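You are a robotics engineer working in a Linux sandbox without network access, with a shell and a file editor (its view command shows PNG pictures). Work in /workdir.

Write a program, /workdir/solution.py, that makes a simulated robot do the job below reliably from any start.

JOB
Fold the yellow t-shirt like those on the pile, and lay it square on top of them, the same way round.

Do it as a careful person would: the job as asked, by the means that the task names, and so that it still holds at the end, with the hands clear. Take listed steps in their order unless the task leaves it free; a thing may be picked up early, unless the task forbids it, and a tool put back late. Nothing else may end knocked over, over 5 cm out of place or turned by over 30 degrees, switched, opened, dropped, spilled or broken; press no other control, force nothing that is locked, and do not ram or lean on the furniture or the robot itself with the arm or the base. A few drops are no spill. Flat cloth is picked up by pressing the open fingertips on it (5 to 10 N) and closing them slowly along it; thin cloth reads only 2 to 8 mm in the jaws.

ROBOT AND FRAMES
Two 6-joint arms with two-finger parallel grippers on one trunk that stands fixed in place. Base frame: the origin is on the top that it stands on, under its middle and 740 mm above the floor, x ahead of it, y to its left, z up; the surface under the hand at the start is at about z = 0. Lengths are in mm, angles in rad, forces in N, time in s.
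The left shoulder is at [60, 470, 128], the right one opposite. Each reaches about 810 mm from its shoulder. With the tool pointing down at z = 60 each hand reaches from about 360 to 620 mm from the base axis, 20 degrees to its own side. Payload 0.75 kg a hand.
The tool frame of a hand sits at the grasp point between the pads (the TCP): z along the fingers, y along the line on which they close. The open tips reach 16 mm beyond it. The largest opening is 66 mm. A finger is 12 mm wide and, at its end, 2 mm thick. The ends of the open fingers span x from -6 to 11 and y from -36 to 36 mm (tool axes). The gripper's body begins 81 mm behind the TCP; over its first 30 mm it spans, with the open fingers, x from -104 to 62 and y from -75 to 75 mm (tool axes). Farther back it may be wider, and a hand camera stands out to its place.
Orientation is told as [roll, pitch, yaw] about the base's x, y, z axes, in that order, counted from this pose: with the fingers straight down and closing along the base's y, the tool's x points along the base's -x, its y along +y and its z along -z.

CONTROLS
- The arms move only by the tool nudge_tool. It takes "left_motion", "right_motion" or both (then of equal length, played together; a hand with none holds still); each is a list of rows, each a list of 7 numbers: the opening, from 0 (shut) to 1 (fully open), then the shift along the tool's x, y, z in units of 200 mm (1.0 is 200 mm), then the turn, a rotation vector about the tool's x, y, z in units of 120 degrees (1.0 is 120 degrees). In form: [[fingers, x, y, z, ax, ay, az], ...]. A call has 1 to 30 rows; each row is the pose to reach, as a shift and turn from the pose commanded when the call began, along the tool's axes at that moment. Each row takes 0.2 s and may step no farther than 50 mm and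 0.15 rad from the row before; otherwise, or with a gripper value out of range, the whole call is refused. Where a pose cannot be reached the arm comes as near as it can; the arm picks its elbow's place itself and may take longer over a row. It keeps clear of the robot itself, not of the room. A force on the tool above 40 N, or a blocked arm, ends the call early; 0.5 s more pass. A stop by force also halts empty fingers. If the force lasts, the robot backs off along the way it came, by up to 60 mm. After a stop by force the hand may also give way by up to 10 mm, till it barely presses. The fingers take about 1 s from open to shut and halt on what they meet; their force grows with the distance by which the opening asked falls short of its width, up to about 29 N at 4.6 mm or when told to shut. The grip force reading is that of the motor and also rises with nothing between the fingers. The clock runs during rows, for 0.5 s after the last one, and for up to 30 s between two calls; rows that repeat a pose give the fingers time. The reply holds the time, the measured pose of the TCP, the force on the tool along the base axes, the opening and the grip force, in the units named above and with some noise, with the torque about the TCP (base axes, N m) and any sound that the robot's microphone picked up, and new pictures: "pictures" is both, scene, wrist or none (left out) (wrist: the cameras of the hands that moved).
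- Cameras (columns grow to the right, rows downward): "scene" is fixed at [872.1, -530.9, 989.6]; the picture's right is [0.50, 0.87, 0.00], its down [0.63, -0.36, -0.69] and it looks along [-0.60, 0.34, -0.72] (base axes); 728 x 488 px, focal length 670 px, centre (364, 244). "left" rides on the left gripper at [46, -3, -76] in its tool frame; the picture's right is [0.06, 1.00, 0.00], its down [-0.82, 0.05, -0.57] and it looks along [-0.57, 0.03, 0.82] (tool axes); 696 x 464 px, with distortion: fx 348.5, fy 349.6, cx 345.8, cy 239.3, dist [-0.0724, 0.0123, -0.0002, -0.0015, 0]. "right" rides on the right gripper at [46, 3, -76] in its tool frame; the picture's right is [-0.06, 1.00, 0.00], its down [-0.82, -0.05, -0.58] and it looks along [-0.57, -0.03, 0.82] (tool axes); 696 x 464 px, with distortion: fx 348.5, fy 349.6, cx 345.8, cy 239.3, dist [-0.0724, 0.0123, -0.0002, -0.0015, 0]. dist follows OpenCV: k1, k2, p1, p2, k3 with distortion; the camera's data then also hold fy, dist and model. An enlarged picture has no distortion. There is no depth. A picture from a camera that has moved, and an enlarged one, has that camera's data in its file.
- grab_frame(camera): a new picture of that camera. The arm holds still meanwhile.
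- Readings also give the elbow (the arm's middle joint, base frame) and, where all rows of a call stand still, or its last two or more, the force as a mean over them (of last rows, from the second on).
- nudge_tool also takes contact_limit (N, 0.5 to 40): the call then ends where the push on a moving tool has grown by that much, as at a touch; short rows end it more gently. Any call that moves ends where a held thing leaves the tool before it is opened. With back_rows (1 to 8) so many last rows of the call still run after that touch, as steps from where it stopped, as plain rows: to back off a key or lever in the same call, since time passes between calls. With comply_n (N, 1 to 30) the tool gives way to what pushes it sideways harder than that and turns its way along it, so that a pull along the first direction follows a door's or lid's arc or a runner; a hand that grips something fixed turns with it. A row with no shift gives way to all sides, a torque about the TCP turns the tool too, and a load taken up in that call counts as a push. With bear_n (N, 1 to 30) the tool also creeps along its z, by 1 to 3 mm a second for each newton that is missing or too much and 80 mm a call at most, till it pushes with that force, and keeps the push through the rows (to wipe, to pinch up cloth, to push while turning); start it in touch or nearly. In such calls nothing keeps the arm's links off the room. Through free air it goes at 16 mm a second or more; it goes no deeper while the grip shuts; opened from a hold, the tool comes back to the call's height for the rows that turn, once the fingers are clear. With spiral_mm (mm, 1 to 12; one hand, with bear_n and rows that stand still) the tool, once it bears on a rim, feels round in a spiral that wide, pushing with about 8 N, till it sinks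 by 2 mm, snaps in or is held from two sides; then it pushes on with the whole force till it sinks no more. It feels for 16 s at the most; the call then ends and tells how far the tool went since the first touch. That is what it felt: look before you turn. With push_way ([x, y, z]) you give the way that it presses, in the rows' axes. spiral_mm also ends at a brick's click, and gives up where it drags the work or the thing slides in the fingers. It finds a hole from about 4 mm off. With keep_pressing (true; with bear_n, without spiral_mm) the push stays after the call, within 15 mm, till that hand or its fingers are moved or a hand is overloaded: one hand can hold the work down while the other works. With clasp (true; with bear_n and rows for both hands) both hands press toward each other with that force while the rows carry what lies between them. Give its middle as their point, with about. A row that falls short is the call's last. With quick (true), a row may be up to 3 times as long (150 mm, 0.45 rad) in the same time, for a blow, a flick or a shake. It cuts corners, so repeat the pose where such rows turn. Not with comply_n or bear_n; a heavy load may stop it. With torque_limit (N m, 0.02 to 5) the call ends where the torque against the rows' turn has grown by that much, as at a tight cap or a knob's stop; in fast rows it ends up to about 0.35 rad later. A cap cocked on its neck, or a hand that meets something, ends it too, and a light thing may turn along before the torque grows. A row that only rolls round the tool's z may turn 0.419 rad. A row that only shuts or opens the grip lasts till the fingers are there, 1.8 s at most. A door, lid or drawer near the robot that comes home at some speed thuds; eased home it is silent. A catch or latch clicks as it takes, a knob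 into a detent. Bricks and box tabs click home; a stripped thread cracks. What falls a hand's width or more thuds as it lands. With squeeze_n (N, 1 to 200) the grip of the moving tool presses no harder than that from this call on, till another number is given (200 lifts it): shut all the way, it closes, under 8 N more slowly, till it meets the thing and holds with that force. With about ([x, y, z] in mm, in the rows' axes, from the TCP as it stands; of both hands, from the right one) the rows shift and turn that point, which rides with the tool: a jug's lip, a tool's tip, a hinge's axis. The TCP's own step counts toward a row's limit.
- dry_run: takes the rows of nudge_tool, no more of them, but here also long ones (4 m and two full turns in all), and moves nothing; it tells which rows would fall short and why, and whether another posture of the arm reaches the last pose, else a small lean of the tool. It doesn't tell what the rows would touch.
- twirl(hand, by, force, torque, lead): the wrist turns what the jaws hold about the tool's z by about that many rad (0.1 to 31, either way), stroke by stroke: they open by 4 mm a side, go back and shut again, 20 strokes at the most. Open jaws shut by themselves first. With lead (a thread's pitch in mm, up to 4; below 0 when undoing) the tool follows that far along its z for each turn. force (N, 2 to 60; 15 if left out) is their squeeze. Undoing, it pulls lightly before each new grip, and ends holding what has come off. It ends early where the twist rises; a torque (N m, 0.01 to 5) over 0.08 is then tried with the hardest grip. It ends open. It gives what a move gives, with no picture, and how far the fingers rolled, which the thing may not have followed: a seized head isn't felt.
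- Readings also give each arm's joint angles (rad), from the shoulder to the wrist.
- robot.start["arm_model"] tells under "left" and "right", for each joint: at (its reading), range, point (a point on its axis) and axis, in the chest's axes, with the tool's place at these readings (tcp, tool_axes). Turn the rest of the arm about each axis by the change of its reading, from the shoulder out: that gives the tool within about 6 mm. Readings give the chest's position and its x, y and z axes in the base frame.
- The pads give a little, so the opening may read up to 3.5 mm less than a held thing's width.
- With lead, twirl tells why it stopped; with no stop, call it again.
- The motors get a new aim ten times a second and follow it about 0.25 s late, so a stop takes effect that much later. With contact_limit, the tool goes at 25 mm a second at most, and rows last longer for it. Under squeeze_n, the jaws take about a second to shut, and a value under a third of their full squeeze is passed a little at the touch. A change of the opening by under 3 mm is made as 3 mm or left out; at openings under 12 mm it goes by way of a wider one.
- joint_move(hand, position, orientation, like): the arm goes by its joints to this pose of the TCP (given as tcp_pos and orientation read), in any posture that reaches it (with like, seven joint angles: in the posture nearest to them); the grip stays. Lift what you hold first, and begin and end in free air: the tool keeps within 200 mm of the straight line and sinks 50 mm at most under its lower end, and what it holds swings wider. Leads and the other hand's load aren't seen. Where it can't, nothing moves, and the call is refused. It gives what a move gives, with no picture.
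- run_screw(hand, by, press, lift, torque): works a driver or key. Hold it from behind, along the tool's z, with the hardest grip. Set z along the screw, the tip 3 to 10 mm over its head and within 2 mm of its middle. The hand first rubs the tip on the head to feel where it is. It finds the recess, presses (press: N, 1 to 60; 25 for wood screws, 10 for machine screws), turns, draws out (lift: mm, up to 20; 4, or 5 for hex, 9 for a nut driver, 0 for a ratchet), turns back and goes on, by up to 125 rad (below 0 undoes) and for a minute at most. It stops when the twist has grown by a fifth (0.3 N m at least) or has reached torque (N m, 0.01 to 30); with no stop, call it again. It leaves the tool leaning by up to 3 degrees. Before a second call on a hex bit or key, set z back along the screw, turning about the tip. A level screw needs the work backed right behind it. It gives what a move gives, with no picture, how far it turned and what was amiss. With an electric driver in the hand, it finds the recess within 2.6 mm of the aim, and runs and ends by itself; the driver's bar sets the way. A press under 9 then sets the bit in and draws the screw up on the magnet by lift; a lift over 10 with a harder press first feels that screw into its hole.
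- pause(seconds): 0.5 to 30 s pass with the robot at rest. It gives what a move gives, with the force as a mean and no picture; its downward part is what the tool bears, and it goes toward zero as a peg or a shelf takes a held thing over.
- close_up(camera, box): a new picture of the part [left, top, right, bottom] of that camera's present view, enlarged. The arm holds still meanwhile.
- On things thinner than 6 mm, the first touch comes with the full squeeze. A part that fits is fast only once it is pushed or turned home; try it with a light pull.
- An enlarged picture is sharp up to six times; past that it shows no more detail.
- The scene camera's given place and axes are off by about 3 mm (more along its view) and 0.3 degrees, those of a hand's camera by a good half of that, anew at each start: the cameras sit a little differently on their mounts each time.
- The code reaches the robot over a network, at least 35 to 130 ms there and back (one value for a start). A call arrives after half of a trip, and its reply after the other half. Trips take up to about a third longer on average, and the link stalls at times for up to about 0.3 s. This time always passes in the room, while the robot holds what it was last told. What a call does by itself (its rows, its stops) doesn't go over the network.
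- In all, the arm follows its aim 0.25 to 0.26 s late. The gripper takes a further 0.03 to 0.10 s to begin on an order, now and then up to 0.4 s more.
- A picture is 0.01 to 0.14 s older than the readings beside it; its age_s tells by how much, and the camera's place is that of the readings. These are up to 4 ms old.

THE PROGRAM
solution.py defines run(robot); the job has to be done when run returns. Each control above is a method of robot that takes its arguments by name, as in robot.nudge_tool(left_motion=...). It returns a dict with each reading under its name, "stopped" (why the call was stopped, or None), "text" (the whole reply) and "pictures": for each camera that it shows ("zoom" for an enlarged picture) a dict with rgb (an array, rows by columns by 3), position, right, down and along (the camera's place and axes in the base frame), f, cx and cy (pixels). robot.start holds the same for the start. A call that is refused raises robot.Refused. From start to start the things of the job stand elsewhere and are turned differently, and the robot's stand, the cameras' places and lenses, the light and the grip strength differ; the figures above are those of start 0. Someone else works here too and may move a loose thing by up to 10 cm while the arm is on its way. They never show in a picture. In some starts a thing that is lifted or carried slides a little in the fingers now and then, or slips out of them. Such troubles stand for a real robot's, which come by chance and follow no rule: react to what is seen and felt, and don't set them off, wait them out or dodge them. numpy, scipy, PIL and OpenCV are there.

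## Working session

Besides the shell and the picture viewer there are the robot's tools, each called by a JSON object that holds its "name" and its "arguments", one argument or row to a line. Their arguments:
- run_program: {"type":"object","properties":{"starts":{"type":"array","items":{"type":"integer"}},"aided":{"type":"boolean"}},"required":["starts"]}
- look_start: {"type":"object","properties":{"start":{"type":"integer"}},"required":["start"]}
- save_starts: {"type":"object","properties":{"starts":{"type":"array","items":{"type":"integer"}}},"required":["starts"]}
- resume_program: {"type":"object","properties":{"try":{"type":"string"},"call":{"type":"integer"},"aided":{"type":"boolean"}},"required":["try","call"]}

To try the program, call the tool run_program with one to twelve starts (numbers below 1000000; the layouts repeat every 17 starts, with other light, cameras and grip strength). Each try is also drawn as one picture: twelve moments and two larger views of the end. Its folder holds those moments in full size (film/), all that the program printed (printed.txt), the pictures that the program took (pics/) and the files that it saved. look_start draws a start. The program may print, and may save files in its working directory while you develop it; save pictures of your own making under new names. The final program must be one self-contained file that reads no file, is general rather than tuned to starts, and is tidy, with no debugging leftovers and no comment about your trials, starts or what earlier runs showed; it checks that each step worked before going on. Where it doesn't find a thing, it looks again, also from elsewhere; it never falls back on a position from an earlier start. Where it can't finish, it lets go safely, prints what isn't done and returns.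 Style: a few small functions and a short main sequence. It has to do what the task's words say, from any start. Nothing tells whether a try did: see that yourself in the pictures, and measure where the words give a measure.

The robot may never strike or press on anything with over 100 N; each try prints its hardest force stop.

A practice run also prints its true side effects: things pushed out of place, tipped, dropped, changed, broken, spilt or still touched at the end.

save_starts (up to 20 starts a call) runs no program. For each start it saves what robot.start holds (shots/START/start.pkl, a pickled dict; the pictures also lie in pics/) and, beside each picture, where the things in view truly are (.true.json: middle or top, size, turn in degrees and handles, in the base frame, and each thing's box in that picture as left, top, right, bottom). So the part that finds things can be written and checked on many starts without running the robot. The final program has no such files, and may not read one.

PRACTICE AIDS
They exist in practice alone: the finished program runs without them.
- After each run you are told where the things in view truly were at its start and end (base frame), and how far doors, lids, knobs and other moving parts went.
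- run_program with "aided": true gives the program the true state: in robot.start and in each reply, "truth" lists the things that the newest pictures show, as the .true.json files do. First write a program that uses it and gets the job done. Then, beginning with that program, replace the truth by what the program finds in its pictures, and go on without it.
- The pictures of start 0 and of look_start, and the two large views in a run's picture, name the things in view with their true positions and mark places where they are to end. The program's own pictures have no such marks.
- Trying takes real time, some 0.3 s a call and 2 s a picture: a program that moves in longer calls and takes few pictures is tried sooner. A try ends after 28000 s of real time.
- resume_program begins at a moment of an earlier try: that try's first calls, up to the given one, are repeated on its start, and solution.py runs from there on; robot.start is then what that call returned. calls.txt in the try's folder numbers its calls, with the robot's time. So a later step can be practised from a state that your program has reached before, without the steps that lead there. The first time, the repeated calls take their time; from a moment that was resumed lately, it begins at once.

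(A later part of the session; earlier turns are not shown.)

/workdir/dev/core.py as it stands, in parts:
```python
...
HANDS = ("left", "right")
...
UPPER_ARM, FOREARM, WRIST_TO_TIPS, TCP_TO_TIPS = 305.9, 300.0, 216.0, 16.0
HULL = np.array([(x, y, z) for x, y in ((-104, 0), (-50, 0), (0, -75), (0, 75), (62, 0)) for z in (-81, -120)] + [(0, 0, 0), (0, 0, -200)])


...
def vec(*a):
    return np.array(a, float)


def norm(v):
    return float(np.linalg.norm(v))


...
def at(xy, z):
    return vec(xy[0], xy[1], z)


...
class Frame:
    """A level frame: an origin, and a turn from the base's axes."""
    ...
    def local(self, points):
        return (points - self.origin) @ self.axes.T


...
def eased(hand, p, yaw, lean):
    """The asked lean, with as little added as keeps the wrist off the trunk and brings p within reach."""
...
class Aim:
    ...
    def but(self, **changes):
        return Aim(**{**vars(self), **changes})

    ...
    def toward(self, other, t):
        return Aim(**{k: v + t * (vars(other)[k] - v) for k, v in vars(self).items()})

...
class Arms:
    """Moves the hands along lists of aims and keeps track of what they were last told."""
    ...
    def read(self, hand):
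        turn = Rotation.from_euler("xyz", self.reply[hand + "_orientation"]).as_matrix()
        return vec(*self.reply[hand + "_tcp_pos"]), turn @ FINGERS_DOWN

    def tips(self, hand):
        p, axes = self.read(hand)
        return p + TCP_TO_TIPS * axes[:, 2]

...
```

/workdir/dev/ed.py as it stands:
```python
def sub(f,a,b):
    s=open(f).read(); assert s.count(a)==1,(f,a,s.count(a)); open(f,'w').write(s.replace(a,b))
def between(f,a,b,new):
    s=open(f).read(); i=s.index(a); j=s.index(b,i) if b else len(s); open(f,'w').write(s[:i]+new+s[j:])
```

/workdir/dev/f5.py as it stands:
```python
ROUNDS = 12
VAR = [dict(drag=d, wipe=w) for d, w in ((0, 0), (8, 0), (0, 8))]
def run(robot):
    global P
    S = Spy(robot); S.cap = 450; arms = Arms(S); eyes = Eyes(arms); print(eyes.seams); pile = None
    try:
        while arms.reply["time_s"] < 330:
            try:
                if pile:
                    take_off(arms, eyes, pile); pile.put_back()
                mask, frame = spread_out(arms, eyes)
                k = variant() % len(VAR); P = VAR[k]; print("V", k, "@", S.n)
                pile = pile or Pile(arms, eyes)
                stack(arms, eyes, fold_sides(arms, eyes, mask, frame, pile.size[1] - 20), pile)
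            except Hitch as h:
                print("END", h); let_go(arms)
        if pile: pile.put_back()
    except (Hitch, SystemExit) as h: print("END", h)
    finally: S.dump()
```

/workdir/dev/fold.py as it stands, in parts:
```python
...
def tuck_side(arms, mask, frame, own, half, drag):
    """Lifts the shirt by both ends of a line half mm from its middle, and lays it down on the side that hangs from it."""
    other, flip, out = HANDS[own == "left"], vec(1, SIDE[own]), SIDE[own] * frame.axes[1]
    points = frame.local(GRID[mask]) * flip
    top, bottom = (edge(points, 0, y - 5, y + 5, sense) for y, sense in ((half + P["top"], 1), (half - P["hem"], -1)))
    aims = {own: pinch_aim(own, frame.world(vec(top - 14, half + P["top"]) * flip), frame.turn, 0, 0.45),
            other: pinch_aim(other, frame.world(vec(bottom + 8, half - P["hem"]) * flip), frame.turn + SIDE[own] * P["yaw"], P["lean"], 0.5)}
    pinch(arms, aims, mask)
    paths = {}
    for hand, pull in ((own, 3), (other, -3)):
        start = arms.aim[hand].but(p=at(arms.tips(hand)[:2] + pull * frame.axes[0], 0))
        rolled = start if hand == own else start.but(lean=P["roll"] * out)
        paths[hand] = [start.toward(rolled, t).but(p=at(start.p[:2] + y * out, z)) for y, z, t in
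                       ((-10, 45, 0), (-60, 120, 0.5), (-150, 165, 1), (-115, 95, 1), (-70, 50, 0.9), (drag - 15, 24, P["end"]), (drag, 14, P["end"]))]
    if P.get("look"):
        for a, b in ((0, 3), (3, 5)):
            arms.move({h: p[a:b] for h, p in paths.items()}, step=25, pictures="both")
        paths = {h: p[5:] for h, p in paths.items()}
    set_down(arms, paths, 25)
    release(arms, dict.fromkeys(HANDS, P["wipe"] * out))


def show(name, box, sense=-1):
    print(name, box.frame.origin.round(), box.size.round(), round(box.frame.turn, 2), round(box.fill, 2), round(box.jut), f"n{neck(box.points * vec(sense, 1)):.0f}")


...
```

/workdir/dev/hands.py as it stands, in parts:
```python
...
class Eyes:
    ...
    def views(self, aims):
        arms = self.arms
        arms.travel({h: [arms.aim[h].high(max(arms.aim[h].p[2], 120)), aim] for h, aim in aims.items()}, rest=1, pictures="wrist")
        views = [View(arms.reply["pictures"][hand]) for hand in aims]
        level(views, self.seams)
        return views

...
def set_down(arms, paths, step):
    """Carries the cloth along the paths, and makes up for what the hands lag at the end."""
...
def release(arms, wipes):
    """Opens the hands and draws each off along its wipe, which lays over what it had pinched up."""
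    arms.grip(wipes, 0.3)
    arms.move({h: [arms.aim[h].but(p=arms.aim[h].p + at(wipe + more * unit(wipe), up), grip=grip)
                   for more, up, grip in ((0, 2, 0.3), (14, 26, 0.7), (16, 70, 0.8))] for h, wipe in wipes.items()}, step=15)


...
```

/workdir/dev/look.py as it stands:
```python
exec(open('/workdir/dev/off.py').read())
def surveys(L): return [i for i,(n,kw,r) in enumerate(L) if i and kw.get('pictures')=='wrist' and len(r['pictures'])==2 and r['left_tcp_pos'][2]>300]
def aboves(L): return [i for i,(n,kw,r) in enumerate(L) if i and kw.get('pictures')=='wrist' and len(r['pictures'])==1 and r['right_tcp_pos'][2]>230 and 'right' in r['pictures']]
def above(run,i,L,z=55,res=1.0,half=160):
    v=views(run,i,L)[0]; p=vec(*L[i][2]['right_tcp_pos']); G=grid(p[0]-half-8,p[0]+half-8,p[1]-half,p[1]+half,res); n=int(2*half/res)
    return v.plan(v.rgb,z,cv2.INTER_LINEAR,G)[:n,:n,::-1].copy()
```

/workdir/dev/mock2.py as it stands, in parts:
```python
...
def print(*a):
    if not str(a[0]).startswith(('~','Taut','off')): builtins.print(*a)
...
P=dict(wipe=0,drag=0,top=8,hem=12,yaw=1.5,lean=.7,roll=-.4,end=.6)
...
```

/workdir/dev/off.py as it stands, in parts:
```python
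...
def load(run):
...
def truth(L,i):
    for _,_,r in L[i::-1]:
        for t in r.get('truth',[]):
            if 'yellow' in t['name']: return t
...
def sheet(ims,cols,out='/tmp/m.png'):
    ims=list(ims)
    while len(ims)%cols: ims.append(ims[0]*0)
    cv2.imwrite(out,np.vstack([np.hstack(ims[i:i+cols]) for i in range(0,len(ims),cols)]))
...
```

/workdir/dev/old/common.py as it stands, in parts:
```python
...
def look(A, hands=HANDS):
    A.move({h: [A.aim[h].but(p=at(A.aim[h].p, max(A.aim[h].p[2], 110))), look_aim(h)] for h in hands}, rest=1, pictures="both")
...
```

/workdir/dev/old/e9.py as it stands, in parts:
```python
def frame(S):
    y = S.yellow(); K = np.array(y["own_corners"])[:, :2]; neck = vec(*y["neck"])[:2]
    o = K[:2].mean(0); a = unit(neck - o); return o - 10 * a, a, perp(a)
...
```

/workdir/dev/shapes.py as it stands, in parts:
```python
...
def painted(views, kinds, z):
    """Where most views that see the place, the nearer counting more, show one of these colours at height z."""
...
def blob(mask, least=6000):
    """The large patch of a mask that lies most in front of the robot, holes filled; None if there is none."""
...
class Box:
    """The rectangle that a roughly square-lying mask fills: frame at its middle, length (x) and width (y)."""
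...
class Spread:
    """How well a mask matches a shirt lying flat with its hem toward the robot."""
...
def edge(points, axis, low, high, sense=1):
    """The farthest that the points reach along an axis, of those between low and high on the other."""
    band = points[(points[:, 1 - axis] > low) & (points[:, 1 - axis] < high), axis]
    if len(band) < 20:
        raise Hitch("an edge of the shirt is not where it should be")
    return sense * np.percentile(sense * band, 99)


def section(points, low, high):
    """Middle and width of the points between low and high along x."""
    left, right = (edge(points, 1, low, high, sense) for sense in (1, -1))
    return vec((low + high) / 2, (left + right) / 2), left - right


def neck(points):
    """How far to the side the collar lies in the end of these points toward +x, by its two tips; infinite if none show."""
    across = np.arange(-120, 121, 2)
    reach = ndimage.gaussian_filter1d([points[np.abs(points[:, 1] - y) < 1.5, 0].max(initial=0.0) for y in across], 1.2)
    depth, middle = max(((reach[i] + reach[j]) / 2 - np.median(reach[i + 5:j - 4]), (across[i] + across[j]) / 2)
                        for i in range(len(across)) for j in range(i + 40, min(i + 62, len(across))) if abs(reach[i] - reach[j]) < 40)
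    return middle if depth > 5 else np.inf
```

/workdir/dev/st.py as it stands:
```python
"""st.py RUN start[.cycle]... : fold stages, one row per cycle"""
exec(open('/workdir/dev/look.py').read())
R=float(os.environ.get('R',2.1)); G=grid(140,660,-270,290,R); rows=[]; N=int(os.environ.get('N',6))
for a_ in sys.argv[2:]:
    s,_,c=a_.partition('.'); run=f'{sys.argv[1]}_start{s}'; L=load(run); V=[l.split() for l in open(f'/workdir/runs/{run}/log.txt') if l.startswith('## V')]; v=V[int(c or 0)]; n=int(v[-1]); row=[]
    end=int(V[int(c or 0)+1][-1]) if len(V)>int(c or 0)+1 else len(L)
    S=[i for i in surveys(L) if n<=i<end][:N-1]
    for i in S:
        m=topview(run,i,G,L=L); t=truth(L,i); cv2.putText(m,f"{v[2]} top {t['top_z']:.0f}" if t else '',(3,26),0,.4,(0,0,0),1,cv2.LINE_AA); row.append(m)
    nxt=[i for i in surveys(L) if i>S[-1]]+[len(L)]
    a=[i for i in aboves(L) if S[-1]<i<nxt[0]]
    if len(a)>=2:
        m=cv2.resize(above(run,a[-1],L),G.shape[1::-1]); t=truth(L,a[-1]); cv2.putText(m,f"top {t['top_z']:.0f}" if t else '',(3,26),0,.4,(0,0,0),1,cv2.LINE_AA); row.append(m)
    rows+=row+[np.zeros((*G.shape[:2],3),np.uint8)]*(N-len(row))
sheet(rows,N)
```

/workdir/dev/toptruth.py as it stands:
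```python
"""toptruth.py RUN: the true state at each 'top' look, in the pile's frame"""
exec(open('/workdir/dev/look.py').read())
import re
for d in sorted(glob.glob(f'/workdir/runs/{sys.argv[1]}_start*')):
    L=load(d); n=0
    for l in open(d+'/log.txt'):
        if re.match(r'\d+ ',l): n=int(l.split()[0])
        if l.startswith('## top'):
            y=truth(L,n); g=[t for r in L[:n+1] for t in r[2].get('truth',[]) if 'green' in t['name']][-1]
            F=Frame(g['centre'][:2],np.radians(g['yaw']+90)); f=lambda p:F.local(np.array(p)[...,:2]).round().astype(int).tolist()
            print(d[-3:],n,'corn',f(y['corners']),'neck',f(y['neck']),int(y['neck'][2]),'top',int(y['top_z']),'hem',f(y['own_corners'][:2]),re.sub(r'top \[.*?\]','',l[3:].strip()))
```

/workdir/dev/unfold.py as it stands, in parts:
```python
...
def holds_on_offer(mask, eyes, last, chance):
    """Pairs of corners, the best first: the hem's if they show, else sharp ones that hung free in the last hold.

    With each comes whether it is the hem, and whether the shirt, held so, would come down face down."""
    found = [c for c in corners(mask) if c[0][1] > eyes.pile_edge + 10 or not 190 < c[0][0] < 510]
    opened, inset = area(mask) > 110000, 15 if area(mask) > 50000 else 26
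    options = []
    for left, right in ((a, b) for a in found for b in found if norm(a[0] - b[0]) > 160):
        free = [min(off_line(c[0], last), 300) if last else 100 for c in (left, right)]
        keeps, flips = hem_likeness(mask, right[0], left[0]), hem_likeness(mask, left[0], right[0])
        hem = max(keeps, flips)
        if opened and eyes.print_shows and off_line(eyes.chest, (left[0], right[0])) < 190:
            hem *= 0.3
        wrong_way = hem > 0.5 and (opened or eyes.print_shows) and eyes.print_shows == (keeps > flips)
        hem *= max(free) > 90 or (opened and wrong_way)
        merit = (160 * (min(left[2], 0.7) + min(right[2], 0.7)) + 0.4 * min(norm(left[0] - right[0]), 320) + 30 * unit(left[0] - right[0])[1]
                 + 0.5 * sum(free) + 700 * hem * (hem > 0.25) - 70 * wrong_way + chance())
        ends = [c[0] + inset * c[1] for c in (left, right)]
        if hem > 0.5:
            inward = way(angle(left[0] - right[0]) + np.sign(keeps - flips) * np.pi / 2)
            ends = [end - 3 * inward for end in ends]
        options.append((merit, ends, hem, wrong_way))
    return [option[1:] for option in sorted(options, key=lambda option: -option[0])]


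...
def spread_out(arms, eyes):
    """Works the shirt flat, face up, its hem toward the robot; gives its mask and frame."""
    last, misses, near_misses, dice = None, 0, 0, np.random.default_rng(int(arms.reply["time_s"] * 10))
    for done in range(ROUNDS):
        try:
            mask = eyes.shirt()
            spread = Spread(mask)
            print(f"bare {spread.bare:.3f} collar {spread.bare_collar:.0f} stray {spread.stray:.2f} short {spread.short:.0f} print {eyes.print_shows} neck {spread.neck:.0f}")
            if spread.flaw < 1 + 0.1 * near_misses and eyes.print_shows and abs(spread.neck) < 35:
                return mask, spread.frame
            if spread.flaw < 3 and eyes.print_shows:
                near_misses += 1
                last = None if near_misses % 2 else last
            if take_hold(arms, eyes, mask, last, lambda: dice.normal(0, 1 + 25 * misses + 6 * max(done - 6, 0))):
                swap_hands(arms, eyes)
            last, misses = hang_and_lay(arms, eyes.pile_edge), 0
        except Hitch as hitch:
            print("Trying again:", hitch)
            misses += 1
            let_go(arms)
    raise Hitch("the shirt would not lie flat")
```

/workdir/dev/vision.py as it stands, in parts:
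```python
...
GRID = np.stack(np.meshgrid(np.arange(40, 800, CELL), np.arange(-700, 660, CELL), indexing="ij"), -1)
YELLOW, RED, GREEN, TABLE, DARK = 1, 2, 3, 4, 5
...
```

View /tmp/m.png

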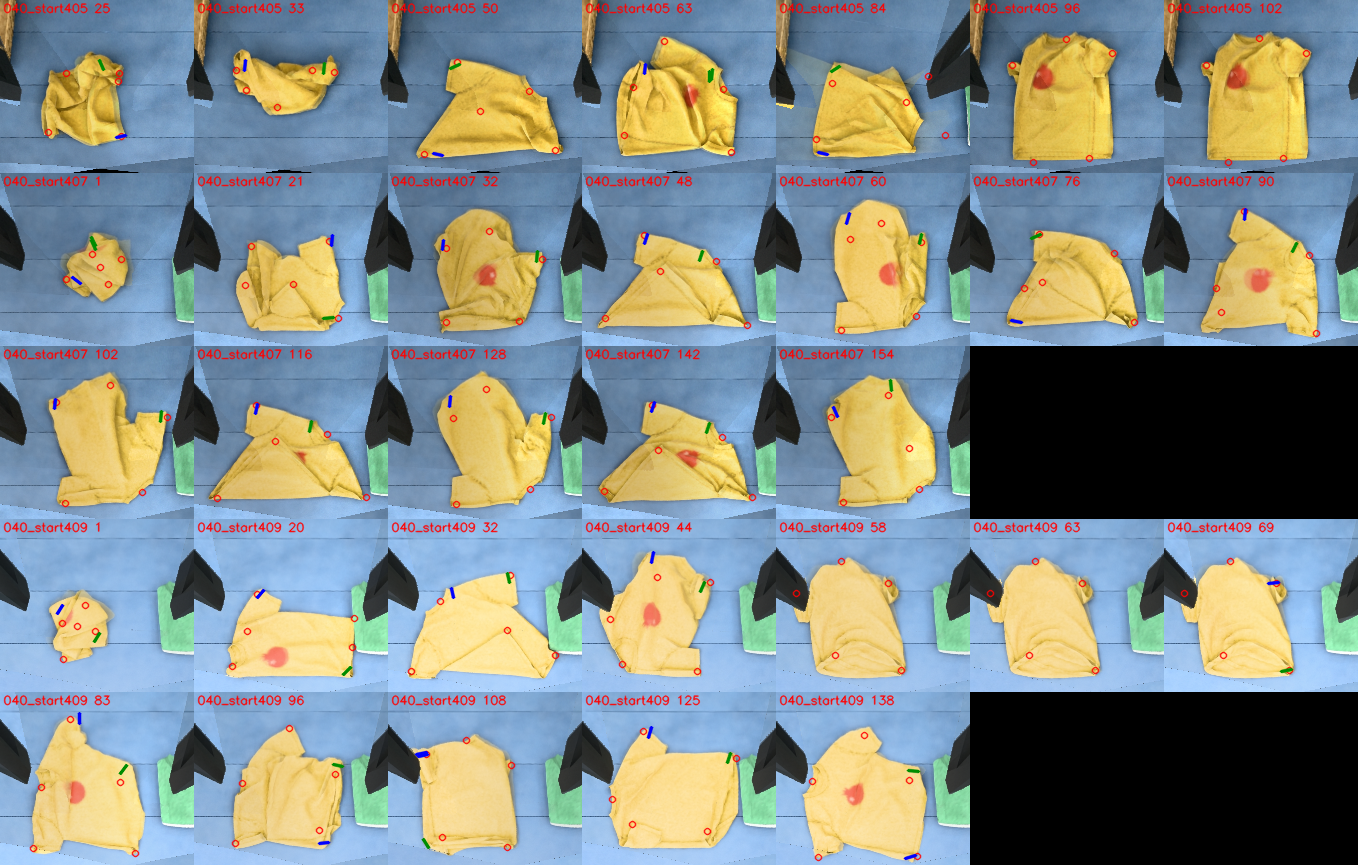

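```bash
cd /workdir/dev; cat > /tmp/e.py <<'E'
from ed import *
between('fold.py','    paths = {}\n','def show(','''    paths = {}
    for hand, pull, heights, roll in ((own, 3, (45, 130, 185, 155, 95, 35, 14), None), (other, -3, (45, 120, 155, 98, 48, 24, 14), P["roll"])):
        start = arms.aim[hand].but(p=at(arms.tips(hand)[:2] + pull * frame.axes[0], 0))
        rolled = start.but(lean=roll * out) if roll else start
        paths[hand] = [start.toward(rolled, t).but(p=at(start.p[:2] + y * out, z))
                       for y, z, t in zip((-10, -60, -150, -115, -65, drag - 15, drag), heights, (0, 0.5, 1, 1, 0.9, 0.6, 0.6))]
    set_down(arms, paths, 25)
    release(arms, dict.fromkeys(HANDS, P["wipe"] * out))


''')
sub('core.py','''HULL = np.array([(x, y, z) for x, y in ((-104, 0), (-50, 0), (0, -75), (0, 75), (62, 0)) for z in (-81, -120)] + [(0, 0, 0), (0, 0, -200)])''',
'''HULL = np.array([(x, y, z) for x, y in ((-104, 0), (-50, 0), (0, -75), (0, 75), (62, 0)) for z in (-81, -120)]
                + [(x, y, z) for x, y in ((-35, 0), (35, 0), (0, -35), (0, 35)) for z in (-170, -216)] + [(0, 0, 0)])''')
sub('unfold.py','0.4 * min(norm(left[0] - right[0]), 320)','0.9 * min(norm(left[0] - right[0]), 300)')
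sub('unfold.py','''            if spread.flaw < 1 + 0.1 * near_misses and eyes.print_shows and abs(spread.neck) < 35:''',
'''            askew = abs(spread.frame.local(eyes.chest)[1])
            print("~askew", round(askew))
            if max(spread.flaw, askew / 20) < 1 + 0.1 * near_misses and eyes.print_shows and abs(spread.neck) < 35:''')
sub('f5.py','''VAR = [dict(drag=d, wipe=w) for d, w in ((0, 0), (8, 0), (0, 8))]''','''VAR = [dict(drag=d, wipe=0, top=8, hem=12, yaw=1.5, lean=.7, roll=-.4) for d in (2, 10)]''')
E
PYTHONPATH=. python3 /tmp/e.py && python3 mock2.py fpu 2>&1 | cut -c1-200 | tail -40; python3 - <<'E'
exec(open('/workdir/dev/look.py').read())
out=[]
for d in sorted(glob.glob('/workdir/runs/040_start*')+glob.glob('/workdir/runs/039_start*')):
    L=load(d)
    for l in [l for l in open(d+'/log.txt') if l.startswith('## V')][:2]:
        n=int(l.split()[-1]); V=views(d,n,L); m=blob(painted(V,(YELLOW,RED),4)); s=Spread(m); c=np.median(GRID[painted(V,(RED,),4)&m],axis=0)
        out.append(f"{d[-3:]}:{s.frame.local(c).round().astype(int).tolist()} n{s.neck:.0f}")
print(' '.join(out))
E
```

```text
-- fold (185, 15)
-- fold (170, 65)
-- fold (205, 30)
-- pile (321, -485)
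-- pile (371, -485)
-- pile (371, -335)
-- pile (321, -285)
-- hold (260, -70) (260, -220)
-- hold (380, 130) (330, 0)
-- hold (170, 150) (170, -150)
-- hold (200, -60) (490, -60)
-- hold (490, -40) (200, -60)
-- hold (610, 150) (610, -150)
-- hold (600, 250) (550, -230)
-- hold (600, 200) (500, 60)
-- swap
call 10 near 2 [469. -62. 158.] [ 203. -108.  162.]
300:[261, 5] n3 301:[269, -20] n-16 301:[259, 9] n0 302:[250, -10] n5 303:[258, -8] n2 303:[260, -11] n5 304:[260, 3] n5 305:[259, 24] ninf 306:[261, 4] n1 308:[257, -3] n8 309:[251, 2] n9 309:[264, 0] n4 310:[268, -3] n-1 311:[252, 0] n7 400:[261, 12] n-5 401:[252, 4] n7 401:[254, -11] n2 402:[264, -11] n4 403:[262, 13] n-6 403:[262, -9] n-58 404:[253, 2] n-3 405:[280, 66] n10 405:[282, 68] n13 406:[258, 1] n-4 408:[263, 3] n-1 410:[256, -1] n4 411:[267, -4] n-6
```

```bash
cd /workdir/dev; rm -rf lock; mkdir lock; sed -i 's/^ROUNDS = 12/ROUNDS = 20/' f5.py; ./b.sh core.py vision.py shapes.py hands.py unfold.py fold.py dbg.py variant.py f5.py
```

```text
built
```

{"name": "run_program", "arguments": {
  "starts": [500,501,502,503,504,505,506,507,508,509,510,511],
  "aided": true
}}

```text
start 500: the program ran to its end; ended at 411 s after 140 calls; force stops 7, the hardest at 40 N; side effects: none; picture: runs/042_start500/film.png
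truly, at the start (base frame, mm): yellow t-shirt middle [311.0, -46.0, 22.0], its own corners (two of the hem, then the upper outer ends) [[278.0, -91.0, 3.0], [311.0, -39.0, 2.0], [369.0, -84.0, 1.0], [216.0, 33.0, 2.0]], the middle of its top edge [333.0, 7.0, 2.0], 21% lying open; folded green t-shirt middle [321.0, -335.0, 31.0], turned -89.0 degrees; folded white t-shirt middle [320.0, -343.0, 10.0], turned -91.0 degrees
truly, at the end (base frame, mm): yellow t-shirt middle [404.0, -2.0, 8.0], its own corners (two of the hem, then the upper outer ends) [[187.0, 123.0, 10.0], [202.0, -30.0, 2.0], [541.0, -14.0, 1.0], [497.0, 158.0, 7.0]], the middle of its top edge [576.0, -72.0, 2.0], 65% lying open; folded green t-shirt middle [321.0, -335.0, 31.0], turned -89.0 degrees; folded white t-shirt middle [320.0, -343.0, 10.0], turned -91.0 degrees

start 501: the program ran to its end; ended at 451 s after 148 calls; force stops 0; side effects: child tee is still touched; picture: runs/042_start501/film.png
truly, at the start (base frame, mm): yellow t-shirt middle [348.0, -79.0, 22.0], its own corners (two of the hem, then the upper outer ends) [[302.0, -110.0, 3.0], [351.0, -73.0, 2.0], [390.0, -135.0, 1.0], [287.0, 28.0, 2.0]], the middle of its top edge [388.0, -37.0, 2.0], 22% lying open; folded green t-shirt middle [371.0, -485.0, 31.0], turned -89.0 degrees
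truly, at the end (base frame, mm): yellow t-shirt middle [420.0, 43.0, 324.0], its own corners (two of the hem, then the upper outer ends) [[448.0, -137.0, 152.0], [434.0, 67.0, 95.0], [461.0, 198.0, 304.0], [406.0, -137.0, 482.0]], the middle of its top edge [405.0, 125.0, 471.0], 16% lying open

start 502: the program ran to its end; ended at 452 s after 159 calls; force stops 0; side effects: tee pile was pushed out of place; child tee is still touched; picture: runs/042_start502/film.png
truly, at the start (base frame, mm): yellow t-shirt middle [260.0, 65.0, 22.0], its own corners (two of the hem, then the upper outer ends) [[217.0, 30.0, 3.0], [263.0, 72.0, 2.0], [308.0, 14.0, 1.0], [189.0, 166.0, 2.0]], the middle of its top edge [296.0, 111.0, 2.0], 22% lying open; folded green t-shirt middle [321.0, -335.0, 31.0], turned -89.0 degrees; folded white t-shirt middle [320.0, -343.0, 10.0], turned -91.0 degrees
truly, at the end (base frame, mm): yellow t-shirt middle [305.0, -244.0, 55.0], its own corners (two of the hem, then the upper outer ends) [[337.0, -187.0, 50.0], [371.0, -284.0, 47.0], [378.0, -237.0, 43.0], [397.0, -216.0, 44.0]], the middle of its top edge [428.0, -268.0, 43.0], 32% lying open; folded green t-shirt middle [316.0, -242.0, 31.0], turned -87.0 degrees; folded white t-shirt middle [319.0, -245.0, 10.0], turned -89.0 degrees

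start 503: the program ran to its end; ended at 451 s after 169 calls; force stops 0; side effects: child tee is still touched; picture: runs/042_start503/film.png
truly, at the start (base frame, mm): yellow t-shirt middle [296.0, -108.0, 22.0], its own corners (two of the hem, then the upper outer ends) [[258.0, -149.0, 3.0], [297.0, -101.0, 2.0], [349.0, -152.0, 1.0], [211.0, -19.0, 2.0]], the middle of its top edge [324.0, -58.0, 2.0], 22% lying open; folded green t-shirt middle [321.0, -435.0, 31.0], turned -89.0 degrees; folded white t-shirt middle [320.0, -443.0, 10.0], turned -91.0 degrees
truly, at the end (base frame, mm): yellow t-shirt middle [397.0, 2.0, 12.0], its own corners (two of the hem, then the upper outer ends) [[181.0, -4.0, 2.0], [177.0, -26.0, 2.0], [496.0, 35.0, 8.0], [520.0, -25.0, 7.0]], the middle of its top edge [575.0, 4.0, 6.0], 47% lying open; wicker basket middle [590.0, 430.0, 35.0], turned -6.0 degrees

start 504: the program ran to its end; ended at 450 s after 165 calls; force stops 0; side effects: none; picture: runs/042_start504/film.png
truly, at the start (base frame, mm): yellow t-shirt middle [339.0, -167.0, 22.0], its own corners (two of the hem, then the upper outer ends) [[305.0, -211.0, 3.0], [340.0, -160.0, 2.0], [397.0, -207.0, 1.0], [248.0, -85.0, 2.0]], the middle of its top edge [364.0, -115.0, 2.0], 21% lying open; folded green t-shirt middle [371.0, -485.0, 31.0], turned -89.0 degrees
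truly, at the end (base frame, mm): yellow t-shirt middle [396.0, 19.0, 8.0], its own corners (two of the hem, then the upper outer ends) [[170.0, 145.0, 15.0], [181.0, -33.0, 2.0], [521.0, 5.0, 3.0], [531.0, 140.0, 13.0]], the middle of its top edge [579.0, -10.0, 2.0], 70% lying open; folded green t-shirt middle [375.0, -478.0, 31.0], turned -93.0 degrees; folded white t-shirt middle [374.0, -486.0, 10.0], turned -95.0 degrees

start 505: the program ran to its end; ended at 354 s after 117 calls; force stops 0; side effects: none; picture: runs/042_start505/film.png
truly, at the start (base frame, mm): yellow t-shirt middle [381.0, -156.0, 22.0], its own corners (two of the hem, then the upper outer ends) [[336.0, -189.0, 3.0], [384.0, -149.0, 2.0], [425.0, -210.0, 1.0], [314.0, -52.0, 2.0]], the middle of its top edge [419.0, -112.0, 2.0], 22% lying open; folded green t-shirt middle [371.0, -485.0, 31.0], turned -89.0 degrees; folded white t-shirt middle [370.0, -493.0, 10.0], turned -91.0 degrees
truly, at the end (base frame, mm): yellow t-shirt middle [350.0, -477.0, 53.0], its own corners (two of the hem, then the upper outer ends) [[405.0, -397.0, 46.0], [402.0, -569.0, 53.0], [416.0, -473.0, 43.0], [420.0, -478.0, 50.0]], the middle of its top edge [464.0, -459.0, 43.0], 32% lying open; folded green t-shirt middle [379.0, -486.0, 31.0], turned -88.0 degrees; folded white t-shirt middle [380.0, -479.0, 10.0], turned -90.0 degrees

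start 506: the program ran to its end; ended at 451 s after 161 calls; force stops 0; side effects: tee pile was pushed out of place; picture: runs/042_start506/film.png
truly, at the start (base frame, mm): yellow t-shirt middle [367.0, -168.0, 22.0], its own corners (two of the hem, then the upper outer ends) [[326.0, -206.0, 3.0], [369.0, -161.0, 2.0], [417.0, -217.0, 1.0], [289.0, -73.0, 2.0]], the middle of its top edge [399.0, -121.0, 2.0], 21% lying open; folded green t-shirt middle [321.0, -485.0, 31.0], turned -89.0 degrees; folded white t-shirt middle [320.0, -493.0, 10.0], turned -91.0 degrees
truly, at the end (base frame, mm): yellow t-shirt middle [381.0, -4.0, 9.0], its own corners (two of the hem, then the upper outer ends) [[202.0, 31.0, 4.0], [161.0, -51.0, 2.0], [501.0, 30.0, 1.0], [505.0, 8.0, 5.0]], the middle of its top edge [558.0, 18.0, 2.0], 50% lying open; folded green t-shirt middle [325.0, -228.0, 31.0], turned -89.0 degrees; folded white t-shirt middle [325.0, -233.0, 10.0], turned -91.0 degrees; wicker basket middle [590.0, 380.0, 35.0], turned -6.0 degrees

start 507: the program ran to its end; ended at 453 s after 171 calls; force stops 1, the hardest at 40 N; side effects: none; picture: runs/042_start507/film.png
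truly, at the start (base frame, mm): yellow t-shirt middle [329.0, -153.0, 22.0], its own corners (two of the hem, then the upper outer ends) [[278.0, -175.0, 3.0], [334.0, -148.0, 2.0], [360.0, -216.0, 1.0], [289.0, -37.0, 2.0]], the middle of its top edge [376.0, -120.0, 2.0], 22% lying open; folded green t-shirt middle [321.0, -485.0, 31.0], turned -89.0 degrees
truly, at the end (base frame, mm): yellow t-shirt middle [409.0, 11.0, 5.0], its own corners (two of the hem, then the upper outer ends) [[199.0, 141.0, 15.0], [194.0, -137.0, 4.0], [532.0, -182.0, 1.0], [551.0, 146.0, 11.0]], the middle of its top edge [599.0, 31.0, 4.0], 86% lying open

start 508: the program ran to its end; ended at 455 s after 163 calls; force stops 0; side effects: none; picture: runs/042_start508/film.png
truly, at the start (base frame, mm): yellow t-shirt middle [313.0, 64.0, 22.0], its own corners (two of the hem, then the upper outer ends) [[261.0, 43.0, 3.0], [318.0, 69.0, 2.0], [342.0, 0.0, 1.0], [276.0, 181.0, 2.0]], the middle of its top edge [361.0, 96.0, 2.0], 22% lying open; folded green t-shirt middle [321.0, -335.0, 31.0], turned -89.0 degrees; folded white t-shirt middle [320.0, -343.0, 10.0], turned -91.0 degrees
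truly, at the end (base frame, mm): yellow t-shirt middle [357.0, 21.0, 8.0], its own corners (two of the hem, then the upper outer ends) [[188.0, -147.0, 18.0], [413.0, -138.0, 21.0], [597.0, 40.0, 1.0], [178.0, 182.0, 14.0]], the middle of its top edge [400.0, 160.0, 2.0], 78% lying open; folded green t-shirt middle [332.0, -331.0, 31.0], turned -86.0 degrees; folded white t-shirt middle [334.0, -334.0, 10.0], turned -87.0 degrees

start 509: the program ran to its end; ended at 454 s after 165 calls; force stops 0; side effects: none; picture: runs/042_start509/film.png
truly, at the start (base frame, mm): yellow t-shirt middle [386.0, -5.0, 22.0], its own corners (two of the hem, then the upper outer ends) [[334.0, -25.0, 3.0], [391.0, 0.0, 2.0], [415.0, -69.0, 1.0], [350.0, 112.0, 2.0]], the middle of its top edge [434.0, 27.0, 2.0], 22% lying open; folded green t-shirt middle [321.0, -335.0, 31.0], turned -89.0 degrees; folded white t-shirt middle [320.0, -343.0, 10.0], turned -91.0 degrees
truly, at the end (base frame, mm): yellow t-shirt middle [398.0, 39.0, 11.0], its own corners (two of the hem, then the upper outer ends) [[213.0, 88.0, 18.0], [298.0, -66.0, 19.0], [567.0, -82.0, 3.0], [408.0, 159.0, 2.0]], the middle of its top edge [554.0, 43.0, 2.0], 62% lying open; folded green t-shirt middle [320.0, -336.0, 31.0], turned -91.0 degrees; folded white t-shirt middle [319.0, -343.0, 10.0], turned -93.0 degrees

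start 510: the program ran to its end; ended at 451 s after 161 calls; force stops 0; side effects: child tee is still touched; picture: runs/042_start510/film.png
truly, at the start (base frame, mm): yellow t-shirt middle [262.0, -155.0, 22.0], its own corners (two of the hem, then the upper outer ends) [[236.0, -204.0, 3.0], [261.0, -148.0, 2.0], [325.0, -184.0, 1.0], [156.0, -91.0, 2.0]], the middle of its top edge [276.0, -99.0, 2.0], 22% lying open; wicker basket middle [590.0, 380.0, 35.0], turned -6.0 degrees; folded green t-shirt middle [321.0, -485.0, 31.0], turned -89.0 degrees; folded white t-shirt middle [320.0, -493.0, 10.0], turned -91.0 degrees
truly, at the end (base frame, mm): yellow t-shirt middle [635.0, 30.0, 254.0], its own corners (two of the hem, then the upper outer ends) [[629.0, 186.0, 468.0], [625.0, -145.0, 464.0], [661.0, -154.0, 115.0], [634.0, 188.0, 119.0]], the middle of its top edge [639.0, 48.0, 63.0], 11% lying open

start 511: the program ran to its end; ended at 391 s after 147 calls; force stops 0; side effects: none; picture: runs/042_start511/film.png
truly, at the start (base frame, mm): yellow t-shirt middle [349.0, 70.0, 22.0], its own corners (two of the hem, then the upper outer ends) [[330.0, 18.0, 3.0], [348.0, 77.0, 2.0], [416.0, 49.0, 1.0], [237.0, 121.0, 2.0]], the middle of its top edge [357.0, 127.0, 2.0], 22% lying open; folded green t-shirt middle [371.0, -285.0, 31.0], turned -89.0 degrees; folded white t-shirt middle [370.0, -293.0, 10.0], turned -91.0 degrees
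truly, at the end (base frame, mm): yellow t-shirt middle [423.0, 25.0, 12.0], its own corners (two of the hem, then the upper outer ends) [[359.0, 256.0, 2.0], [427.0, 226.0, 10.0], [401.0, -113.0, 24.0], [360.0, -55.0, 5.0]], the middle of its top edge [462.0, -134.0, 2.0], 52% lying open; folded green t-shirt middle [371.0, -285.0, 31.0], turned -89.0 degrees; folded white t-shirt middle [370.0, -293.0, 10.0], turned -91.0 degrees
```

```bash
cd /workdir/dev; python3 sum.py 042; python3 toptruth.py 042; python3 stops.py 042
```

```text
500: |h00T380 |p h00T441 |h00T323 |3.0p h10UT295 |0.8p V 0@66 END69:force-l |0.9p V 1@74 END76:force-l |0.9p V 0@81 END83:force-l |0.8p V 0@88 END90:force-l |0.8p V 1@95 END97:force-l |0.8p V 1@102 END104:force-l |0.9p V 0@109 END111:force-l |1.1p h08T293 |0.9p V 0@128 END138:a hand fell short
501: |h00T297 |p h09UT386 |h10UT288 |1.2p h09T281 |1.0p V 0@79 strip[416 186] -0.05 0.96 24 n1 END109:a hand fell short While opening the hands: a hand fell short |h03T269 |p h06U END
502: |h00T381 |h10 mRT279 |0.8p V 0@36 strip[430 194] 0.09 0.98 14 n9 top[231 213] 0.07 0.96 10 n7 off [-5 6] -0.03 |h00T400 |p h06UT313 |0.3p V 0@128 strip[410 198] 0.0 0.98 15 n8 END
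503: |h00T375 |p h00T368 |h09U mRT287 |3.8p h00 mRT300 |h00T442 |h00T320 |4.1 h00T288 |3.8p h00T472 |h09T314 !140:the cloth slipped from a hand |1.8p h09T302 |0.7p V 1@155 END
504: |h00 !6:the cloth slipped from a hand |h05T385 |h10T293 |0.6p V 1@39 strip[419 194] 0.0 0.95 11 n0 top[227 218] 0.09 0.96 10 n18 off [-8 7] 0.03 |p h04T335 |p h02T295 |h00T305 |3.1p h00T436 |h10T298 |0.3p V 0@159 END
505: |h00 mLT270 |p h05UT346 |h09T240 |1.2 h09UT272 |0.8p V 1@76 strip[424 184] -0.03 0.98 10 n10 top[229 211] 0.1 0.97 12 n17 off [-17 7] 0.0
506: |h00T357 |h02T279 |p h06T328 |p h04T288 |h09T324 |h09UT306 |1.2p h08T297 |0.8p h00T382 |h10T292 |0.4p V 0@131 mL strip[419 187] 0.05 0.97 10 n6 END
507: |h00T269 |p h09UT481 !42:held-l |h00 mLT386 |h00T486 |h09T332 |0.8p V 1@102 END113:force-r |p h08T239 |0.4p h09T309 |0.9p h00T446 |h09T314 |0.6p V 1@170 END
508: |h00T387 |p h00T442 |h00T493 |h10T303 |0.7 h09UT302 |0.6p V 1@79 strip[377 190] 0.0 0.97 19 n8 top[240 210] 0.19 0.97 13 n12 off [-4 5] 0.02 |p h00T395 |h04T331 |p h06 END
509: |h00T386 |p h00T368 |h09UT282 |0.5p V 0@56 strip[420 179] -0.16 0.99 10 n2 top[233 196] 0.0 0.99 9 n4 off [-6 -6] -0.07 |p h00T429 |p h01T413 |h00T233 |h00T247 |p h00 END
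510: |h00T370 |p h00T378 |h10UT308 |0.5p V 1@57 END62:a hand fell short |h05T313 |h09UT298 |0.8p h10T272 |0.6p h00T347 |h08T270 |3.1p h00T454 |h09T309 END
511: |h00T379 |p h00T431 |h00T318 |3.8p h00T394 |h03T376 |p h00T288 |3.4 h10T308 |0.7p h09T312 |0.6p h00 mLT437 |h10T295 |0.7p V 1@139 END144:a hand fell short
502 72 corn [[96, -102], [87, 114], [-124, 84], [-120, -83]] neck [100, 19] 43 top 79 hem [[28, 104], [32, -81]]  [231. 213.] 0.07 0.96 10 n7
504 75 corn [[92, -105], [68, 131], [-126, 93], [-117, -92]] neck [91, 32] 43 top 78 hem [[42, 69], [23, -85]]  [227. 218.] 0.09 0.96 10 n18
505 112 corn [[84, -103], [65, 121], [-139, 92], [-126, -85]] neck [87, 23] 43 top 76 hem [[31, 89], [20, -85]]  [229. 211.] 0.1 0.97 12 n17
508 116 corn [[93, -103], [92, 117], [-127, 80], [-113, -94]] neck [111, 22] 43 top 79 hem [[19, 106], [7, -74]]  [240. 210.] 0.19 0.97 13 n12
509 92 corn [[88, -110], [103, 87], [-120, 83], [-125, -85]] neck [105, -13] 43 top 79 hem [[37, 54], [45, -63]]  [233. 196.] 0.0 0.99 9 n4
500 69 l 4/4 tips [192 -57 -21] z [ 0 -6 -8] q [ 12   4  19  10   2 -13] other [558 -80  21] F[0 0 1]
500 76 l 4/4 tips [192 -45 -13] z [ 0 -6 -8] q [ 13   4  19  10   2 -12] other [558 -74  21] F[1 0 1]
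500 83 l 4/4 tips [200 -56 -15] z [ 0 -6 -8] q [ 12   4  19   8   2 -10] other [554 -72  21] F[0 0 2]
500 90 l 4/4 tips [209 -56 -16] z [ 0 -6 -8] q [ 12   4  18   8   3 -11] other [552 -71  32] F[0 1 2]
500 97 l 4/4 tips [208 -52 -13] z [ 0 -6 -8] q [ 12   4  18   8   3 -11] other [552 -71  25] F[0 0 2]
500 104 l 4/4 tips [207 -54 -15] z [ 0 -6 -8] q [ 12   4  18   9   2 -11] other [558 -71  21] F[ 0 -2  0]
500 111 l 4/4 tips [222 -59 -11] z [ 0 -6 -8] q [ 12   5  18   8   3 -10] other [555 -69  24] F[-1  1 -2]
500 138 r 1/4 tips [194  60  19] z [ 2  7 -7] q [13  4 19  7  0 -8] other [545  23  41] the arm can't take that pose from this posture; sh
501 108 l 23/27 tips [ 483 -186  275] z [ 5 -8  2] q [ 10   9   8  26   3 -30] other [ 471 -303  298] joint 6 at its end (1 is at the shoulder); short b
501 109 l 1/19 tips [ 488 -194  280] z [ 5 -8  2] q [ 10   9   8  26   3 -30] other [ 482 -313  293] joint 6 at its end (1 is at the shoulder); short b
501 111 l 1/2 tips [480 150  50] z [  0  -2 -10] q [  7   6  13   3  11 -11] other [489 -67  66] the arm can't take that pose from this posture; sh
507 113 r 4/4 tips [176  78 -15] z [ 0  6 -8] q [13  5 18  7  2 -9] other [559  96  22] F[-1  0  1]
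510 62 r 13/27 tips [585 127 173] z [7 7 0] q [  9  10   8 -24   3  31] other [194  81 164] joint 6 at its end (1 is at the shoulder); short b
511 144 r 13/29 tips [587 120 166] z [7 7 0] q [  9  10   8 -24   3  30] other [194 106 160] joint 6 at its end (1 is at the shoulder); short b
```

```bash
cd /workdir/dev; sed -i "s/G=grid(p\[0\]-half-8,p\[0\]+half-8/G=grid(p[0]-half,p[0]+half/" look.py; rm -f /tmp/m.png; N=4 R=2.1 python3 st.py 042 502 504 505 508 509
```

```text
(no output)
```

View /tmp/m.png

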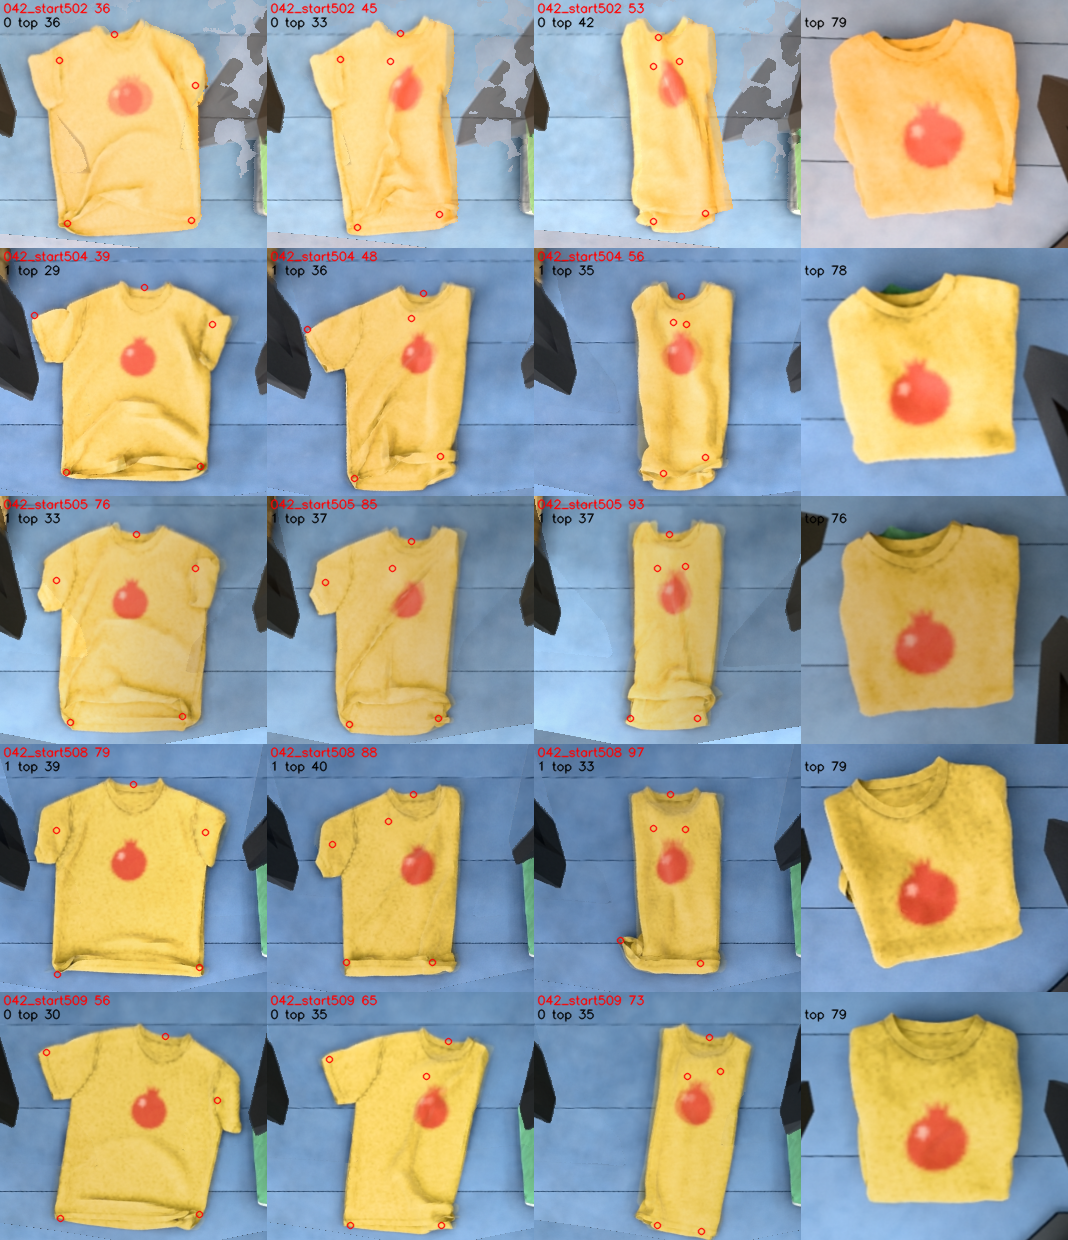

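```bash
cd /workdir/dev
cat > wid.py <<'E'
"""wid.py RUN...: neck-to-edge widths after each stage"""
exec(open('/workdir/dev/look.py').read())
import re
T=[]
for d in sorted(sum([glob.glob(f'/workdir/runs/{r}_start*') for r in sys.argv[1:]],[])):
    L=load(d); n=0; S=surveys(L)
    for l in open(d+'/log.txt'):
        if re.match(r'\d+ ',l): n=int(l.split()[0])
        if l.startswith('## V'): v=n
        if l.startswith('## top'):
            s=[i for i in S if v<i<n]; row=[]
            for i,z in ((s[0],8),(s[1],8),(n,53)):
                m=blob(painted(views(d,i,L),(YELLOW,RED),z)); t=truth(L,i); N=vec(*t['neck'][:2])
                P_=GRID[m]; turn=Box(m).frame.turn if i!=s[0] else 0; p=Frame(N,turn).local(P_); a=neck(p+vec(300,0)); a=a if abs(a)<40 else 0
                row+=[edge(p,1,-90,-30,1)-a,a-edge(p,1,-90,-30,-1),section(p,-225,-185)[1]]
            g=[t for r in L[:n+1] for t in r[2].get('truth',[]) if 'green' in t['name']][-1]; F=Frame(g['centre'][:2],np.radians(g['yaw']+90))
            h=[i for i in range(v,n) if L[i][1].get('pictures')=='scene'][-1]; A=Arms.__new__(Arms); A.reply=L[h][2]; a,b=A.tips('left'),A.tips('right')
            A.reply=L[h+2][2]; c,e=A.tips('left'),A.tips('right')
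            row+=[F.local(N)[1],turn-F.turn,a[2]-b[2],F.local((a+b)[:2]/2)[1],F.local(a[:2])[0]-F.local(b[:2])[0],F.local((c+e)[:2]/2)[1]]; row[-5]*=100; T.append(row[1:])
            print(d[-12:-9],d[-3:],' '.join(f'{x:4.0f}' for x in row[1:]))
print('           R1   w1   L2   R2   w2   L3   R3   w3 neck turn   dz hangy  dx endy'); print('mean   ',' '.join(f'{x:4.0f}' for x in np.mean(T,0))); print('sd     ',' '.join(f'{x:4.0f}' for x in np.std(T,0)))
E
python3 wid.py 040; python3 wid.py 042
```

```text
040 400   73  236   71   73  155  112   82  164  -24   -5    4    2    2   -2
040 401   95  252   79   83  174  102   69  172  -11   -2   -2    4    2    7
040 402   88  246   83  100  191  107  104  199   16    5   -2    2   -1   -2
040 403  102  244   71  125  172   80  136  195   46    3   -3    0    1   -6
040 404   91  270   85   88  179  107  102  186   17    7    9    6   -6    5
040 406   81  246   86   81  184  110   93  189   -2    2    3    2    2   -3
040 408   77  240   88   85  180  108  101  181   -5   -2   -5    4    1    5
040 410  107  266   75  121  196  106  108  205   12    5   -6    5   -6    1
040 411   88  238   80  107  188   91  107  186   11   -2    0   -3    3    2
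           R1   w1   L2   R2   w2   L3   R3   w3 neck turn   dz hangy  dx endy
mean      89  249   80   96  180  103  100  186    7    1   -0    2   -0    1
sd        11   11    6   17   11   10   18   12   19    4    4    3    3    4
042 502  110  250   86  107  184   98  115  179   19   -3    7    0    2    2
042 504   95  244  102  100  188   93  127  189   32    5   -3    4   -4   -0
042 505   91  240   83  104  177   91  124  184   23    0   -4   -0   -0   -1
042 508   93  238   82  102  174   92  119  183   22    3  -10    5   -5   -2
042 509   79  244   92   91  175   99   99  174  -13   -3   -3    2    4    1
           R1   w1   L2   R2   w2   L3   R3   w3 neck turn   dz hangy  dx endy
mean      94  243   89  101  180   95  117  182   16    0   -3    2   -1   -0
sd        10    4    7    5    5    3   10    5   16    4    5    2    4    1
```

```bash
cd /workdir/dev; rm -f /tmp/m.png; python3 - <<'E'
exec(open('/workdir/dev/look.py').read())
L=load('042_start502'); pal=np.array([[128,128,128],[0,255,255],[0,0,255],[0,200,0],[255,150,50],[0,0,0]],np.uint8); ims=[]
for v in views('042_start502',45,L): ims+=[cv2.resize(v.rgb[...,::-1],None,fx=.7,fy=.7),cv2.resize(pal[v.kind],None,fx=.7,fy=.7)]
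sheet(ims,2)
d=pickle.load(open('/workdir/shots/0/start.pkl','rb')); print(str(d['arm_model']['right'])[:900])
E
```

```text
{'at': [0.17942, -0.07732, 0.0, 1.55456, 0.00035, 1.67918, 0.1768], 'range': [[-3.05433, 3.05433], [-1.81514, 1.22173], [0.0, 0.0], [0.03491, 3.10669], [-3.05433, 3.05433], [-1.8326, 2.19911], [-3.05433, 3.05433]], 'point': [[60.0, -470.0, -48.0], [60.0, -470.0, 0.0], [60.0, -470.0, 0.0], [95.6, -463.5, 303.7], [291.5, -428.0, 322.5], [389.5, -410.2, 331.8], [388.0, -410.5, 227.1]], 'axis': [[0.0, 0.0, 1.0], [-0.1785, 0.9839, 0.0], [0.0, 0.0, 0.0], [-0.1785, 0.9839, 0.0], [0.9796, 0.1777, 0.0936], [-0.1786, 0.9839, 0.0004], [-0.0144, -0.0022, -0.9999]], 'slides': [False, False, False, False, False, False, False], 'tcp': [386.7, -410.7, 132.1], 'tool_axes': [[-0.9999, -0.002, 0.0136], [-0.002, 1.0, -0.0022], [-0.0136, -0.0022, -0.9999]]}
```

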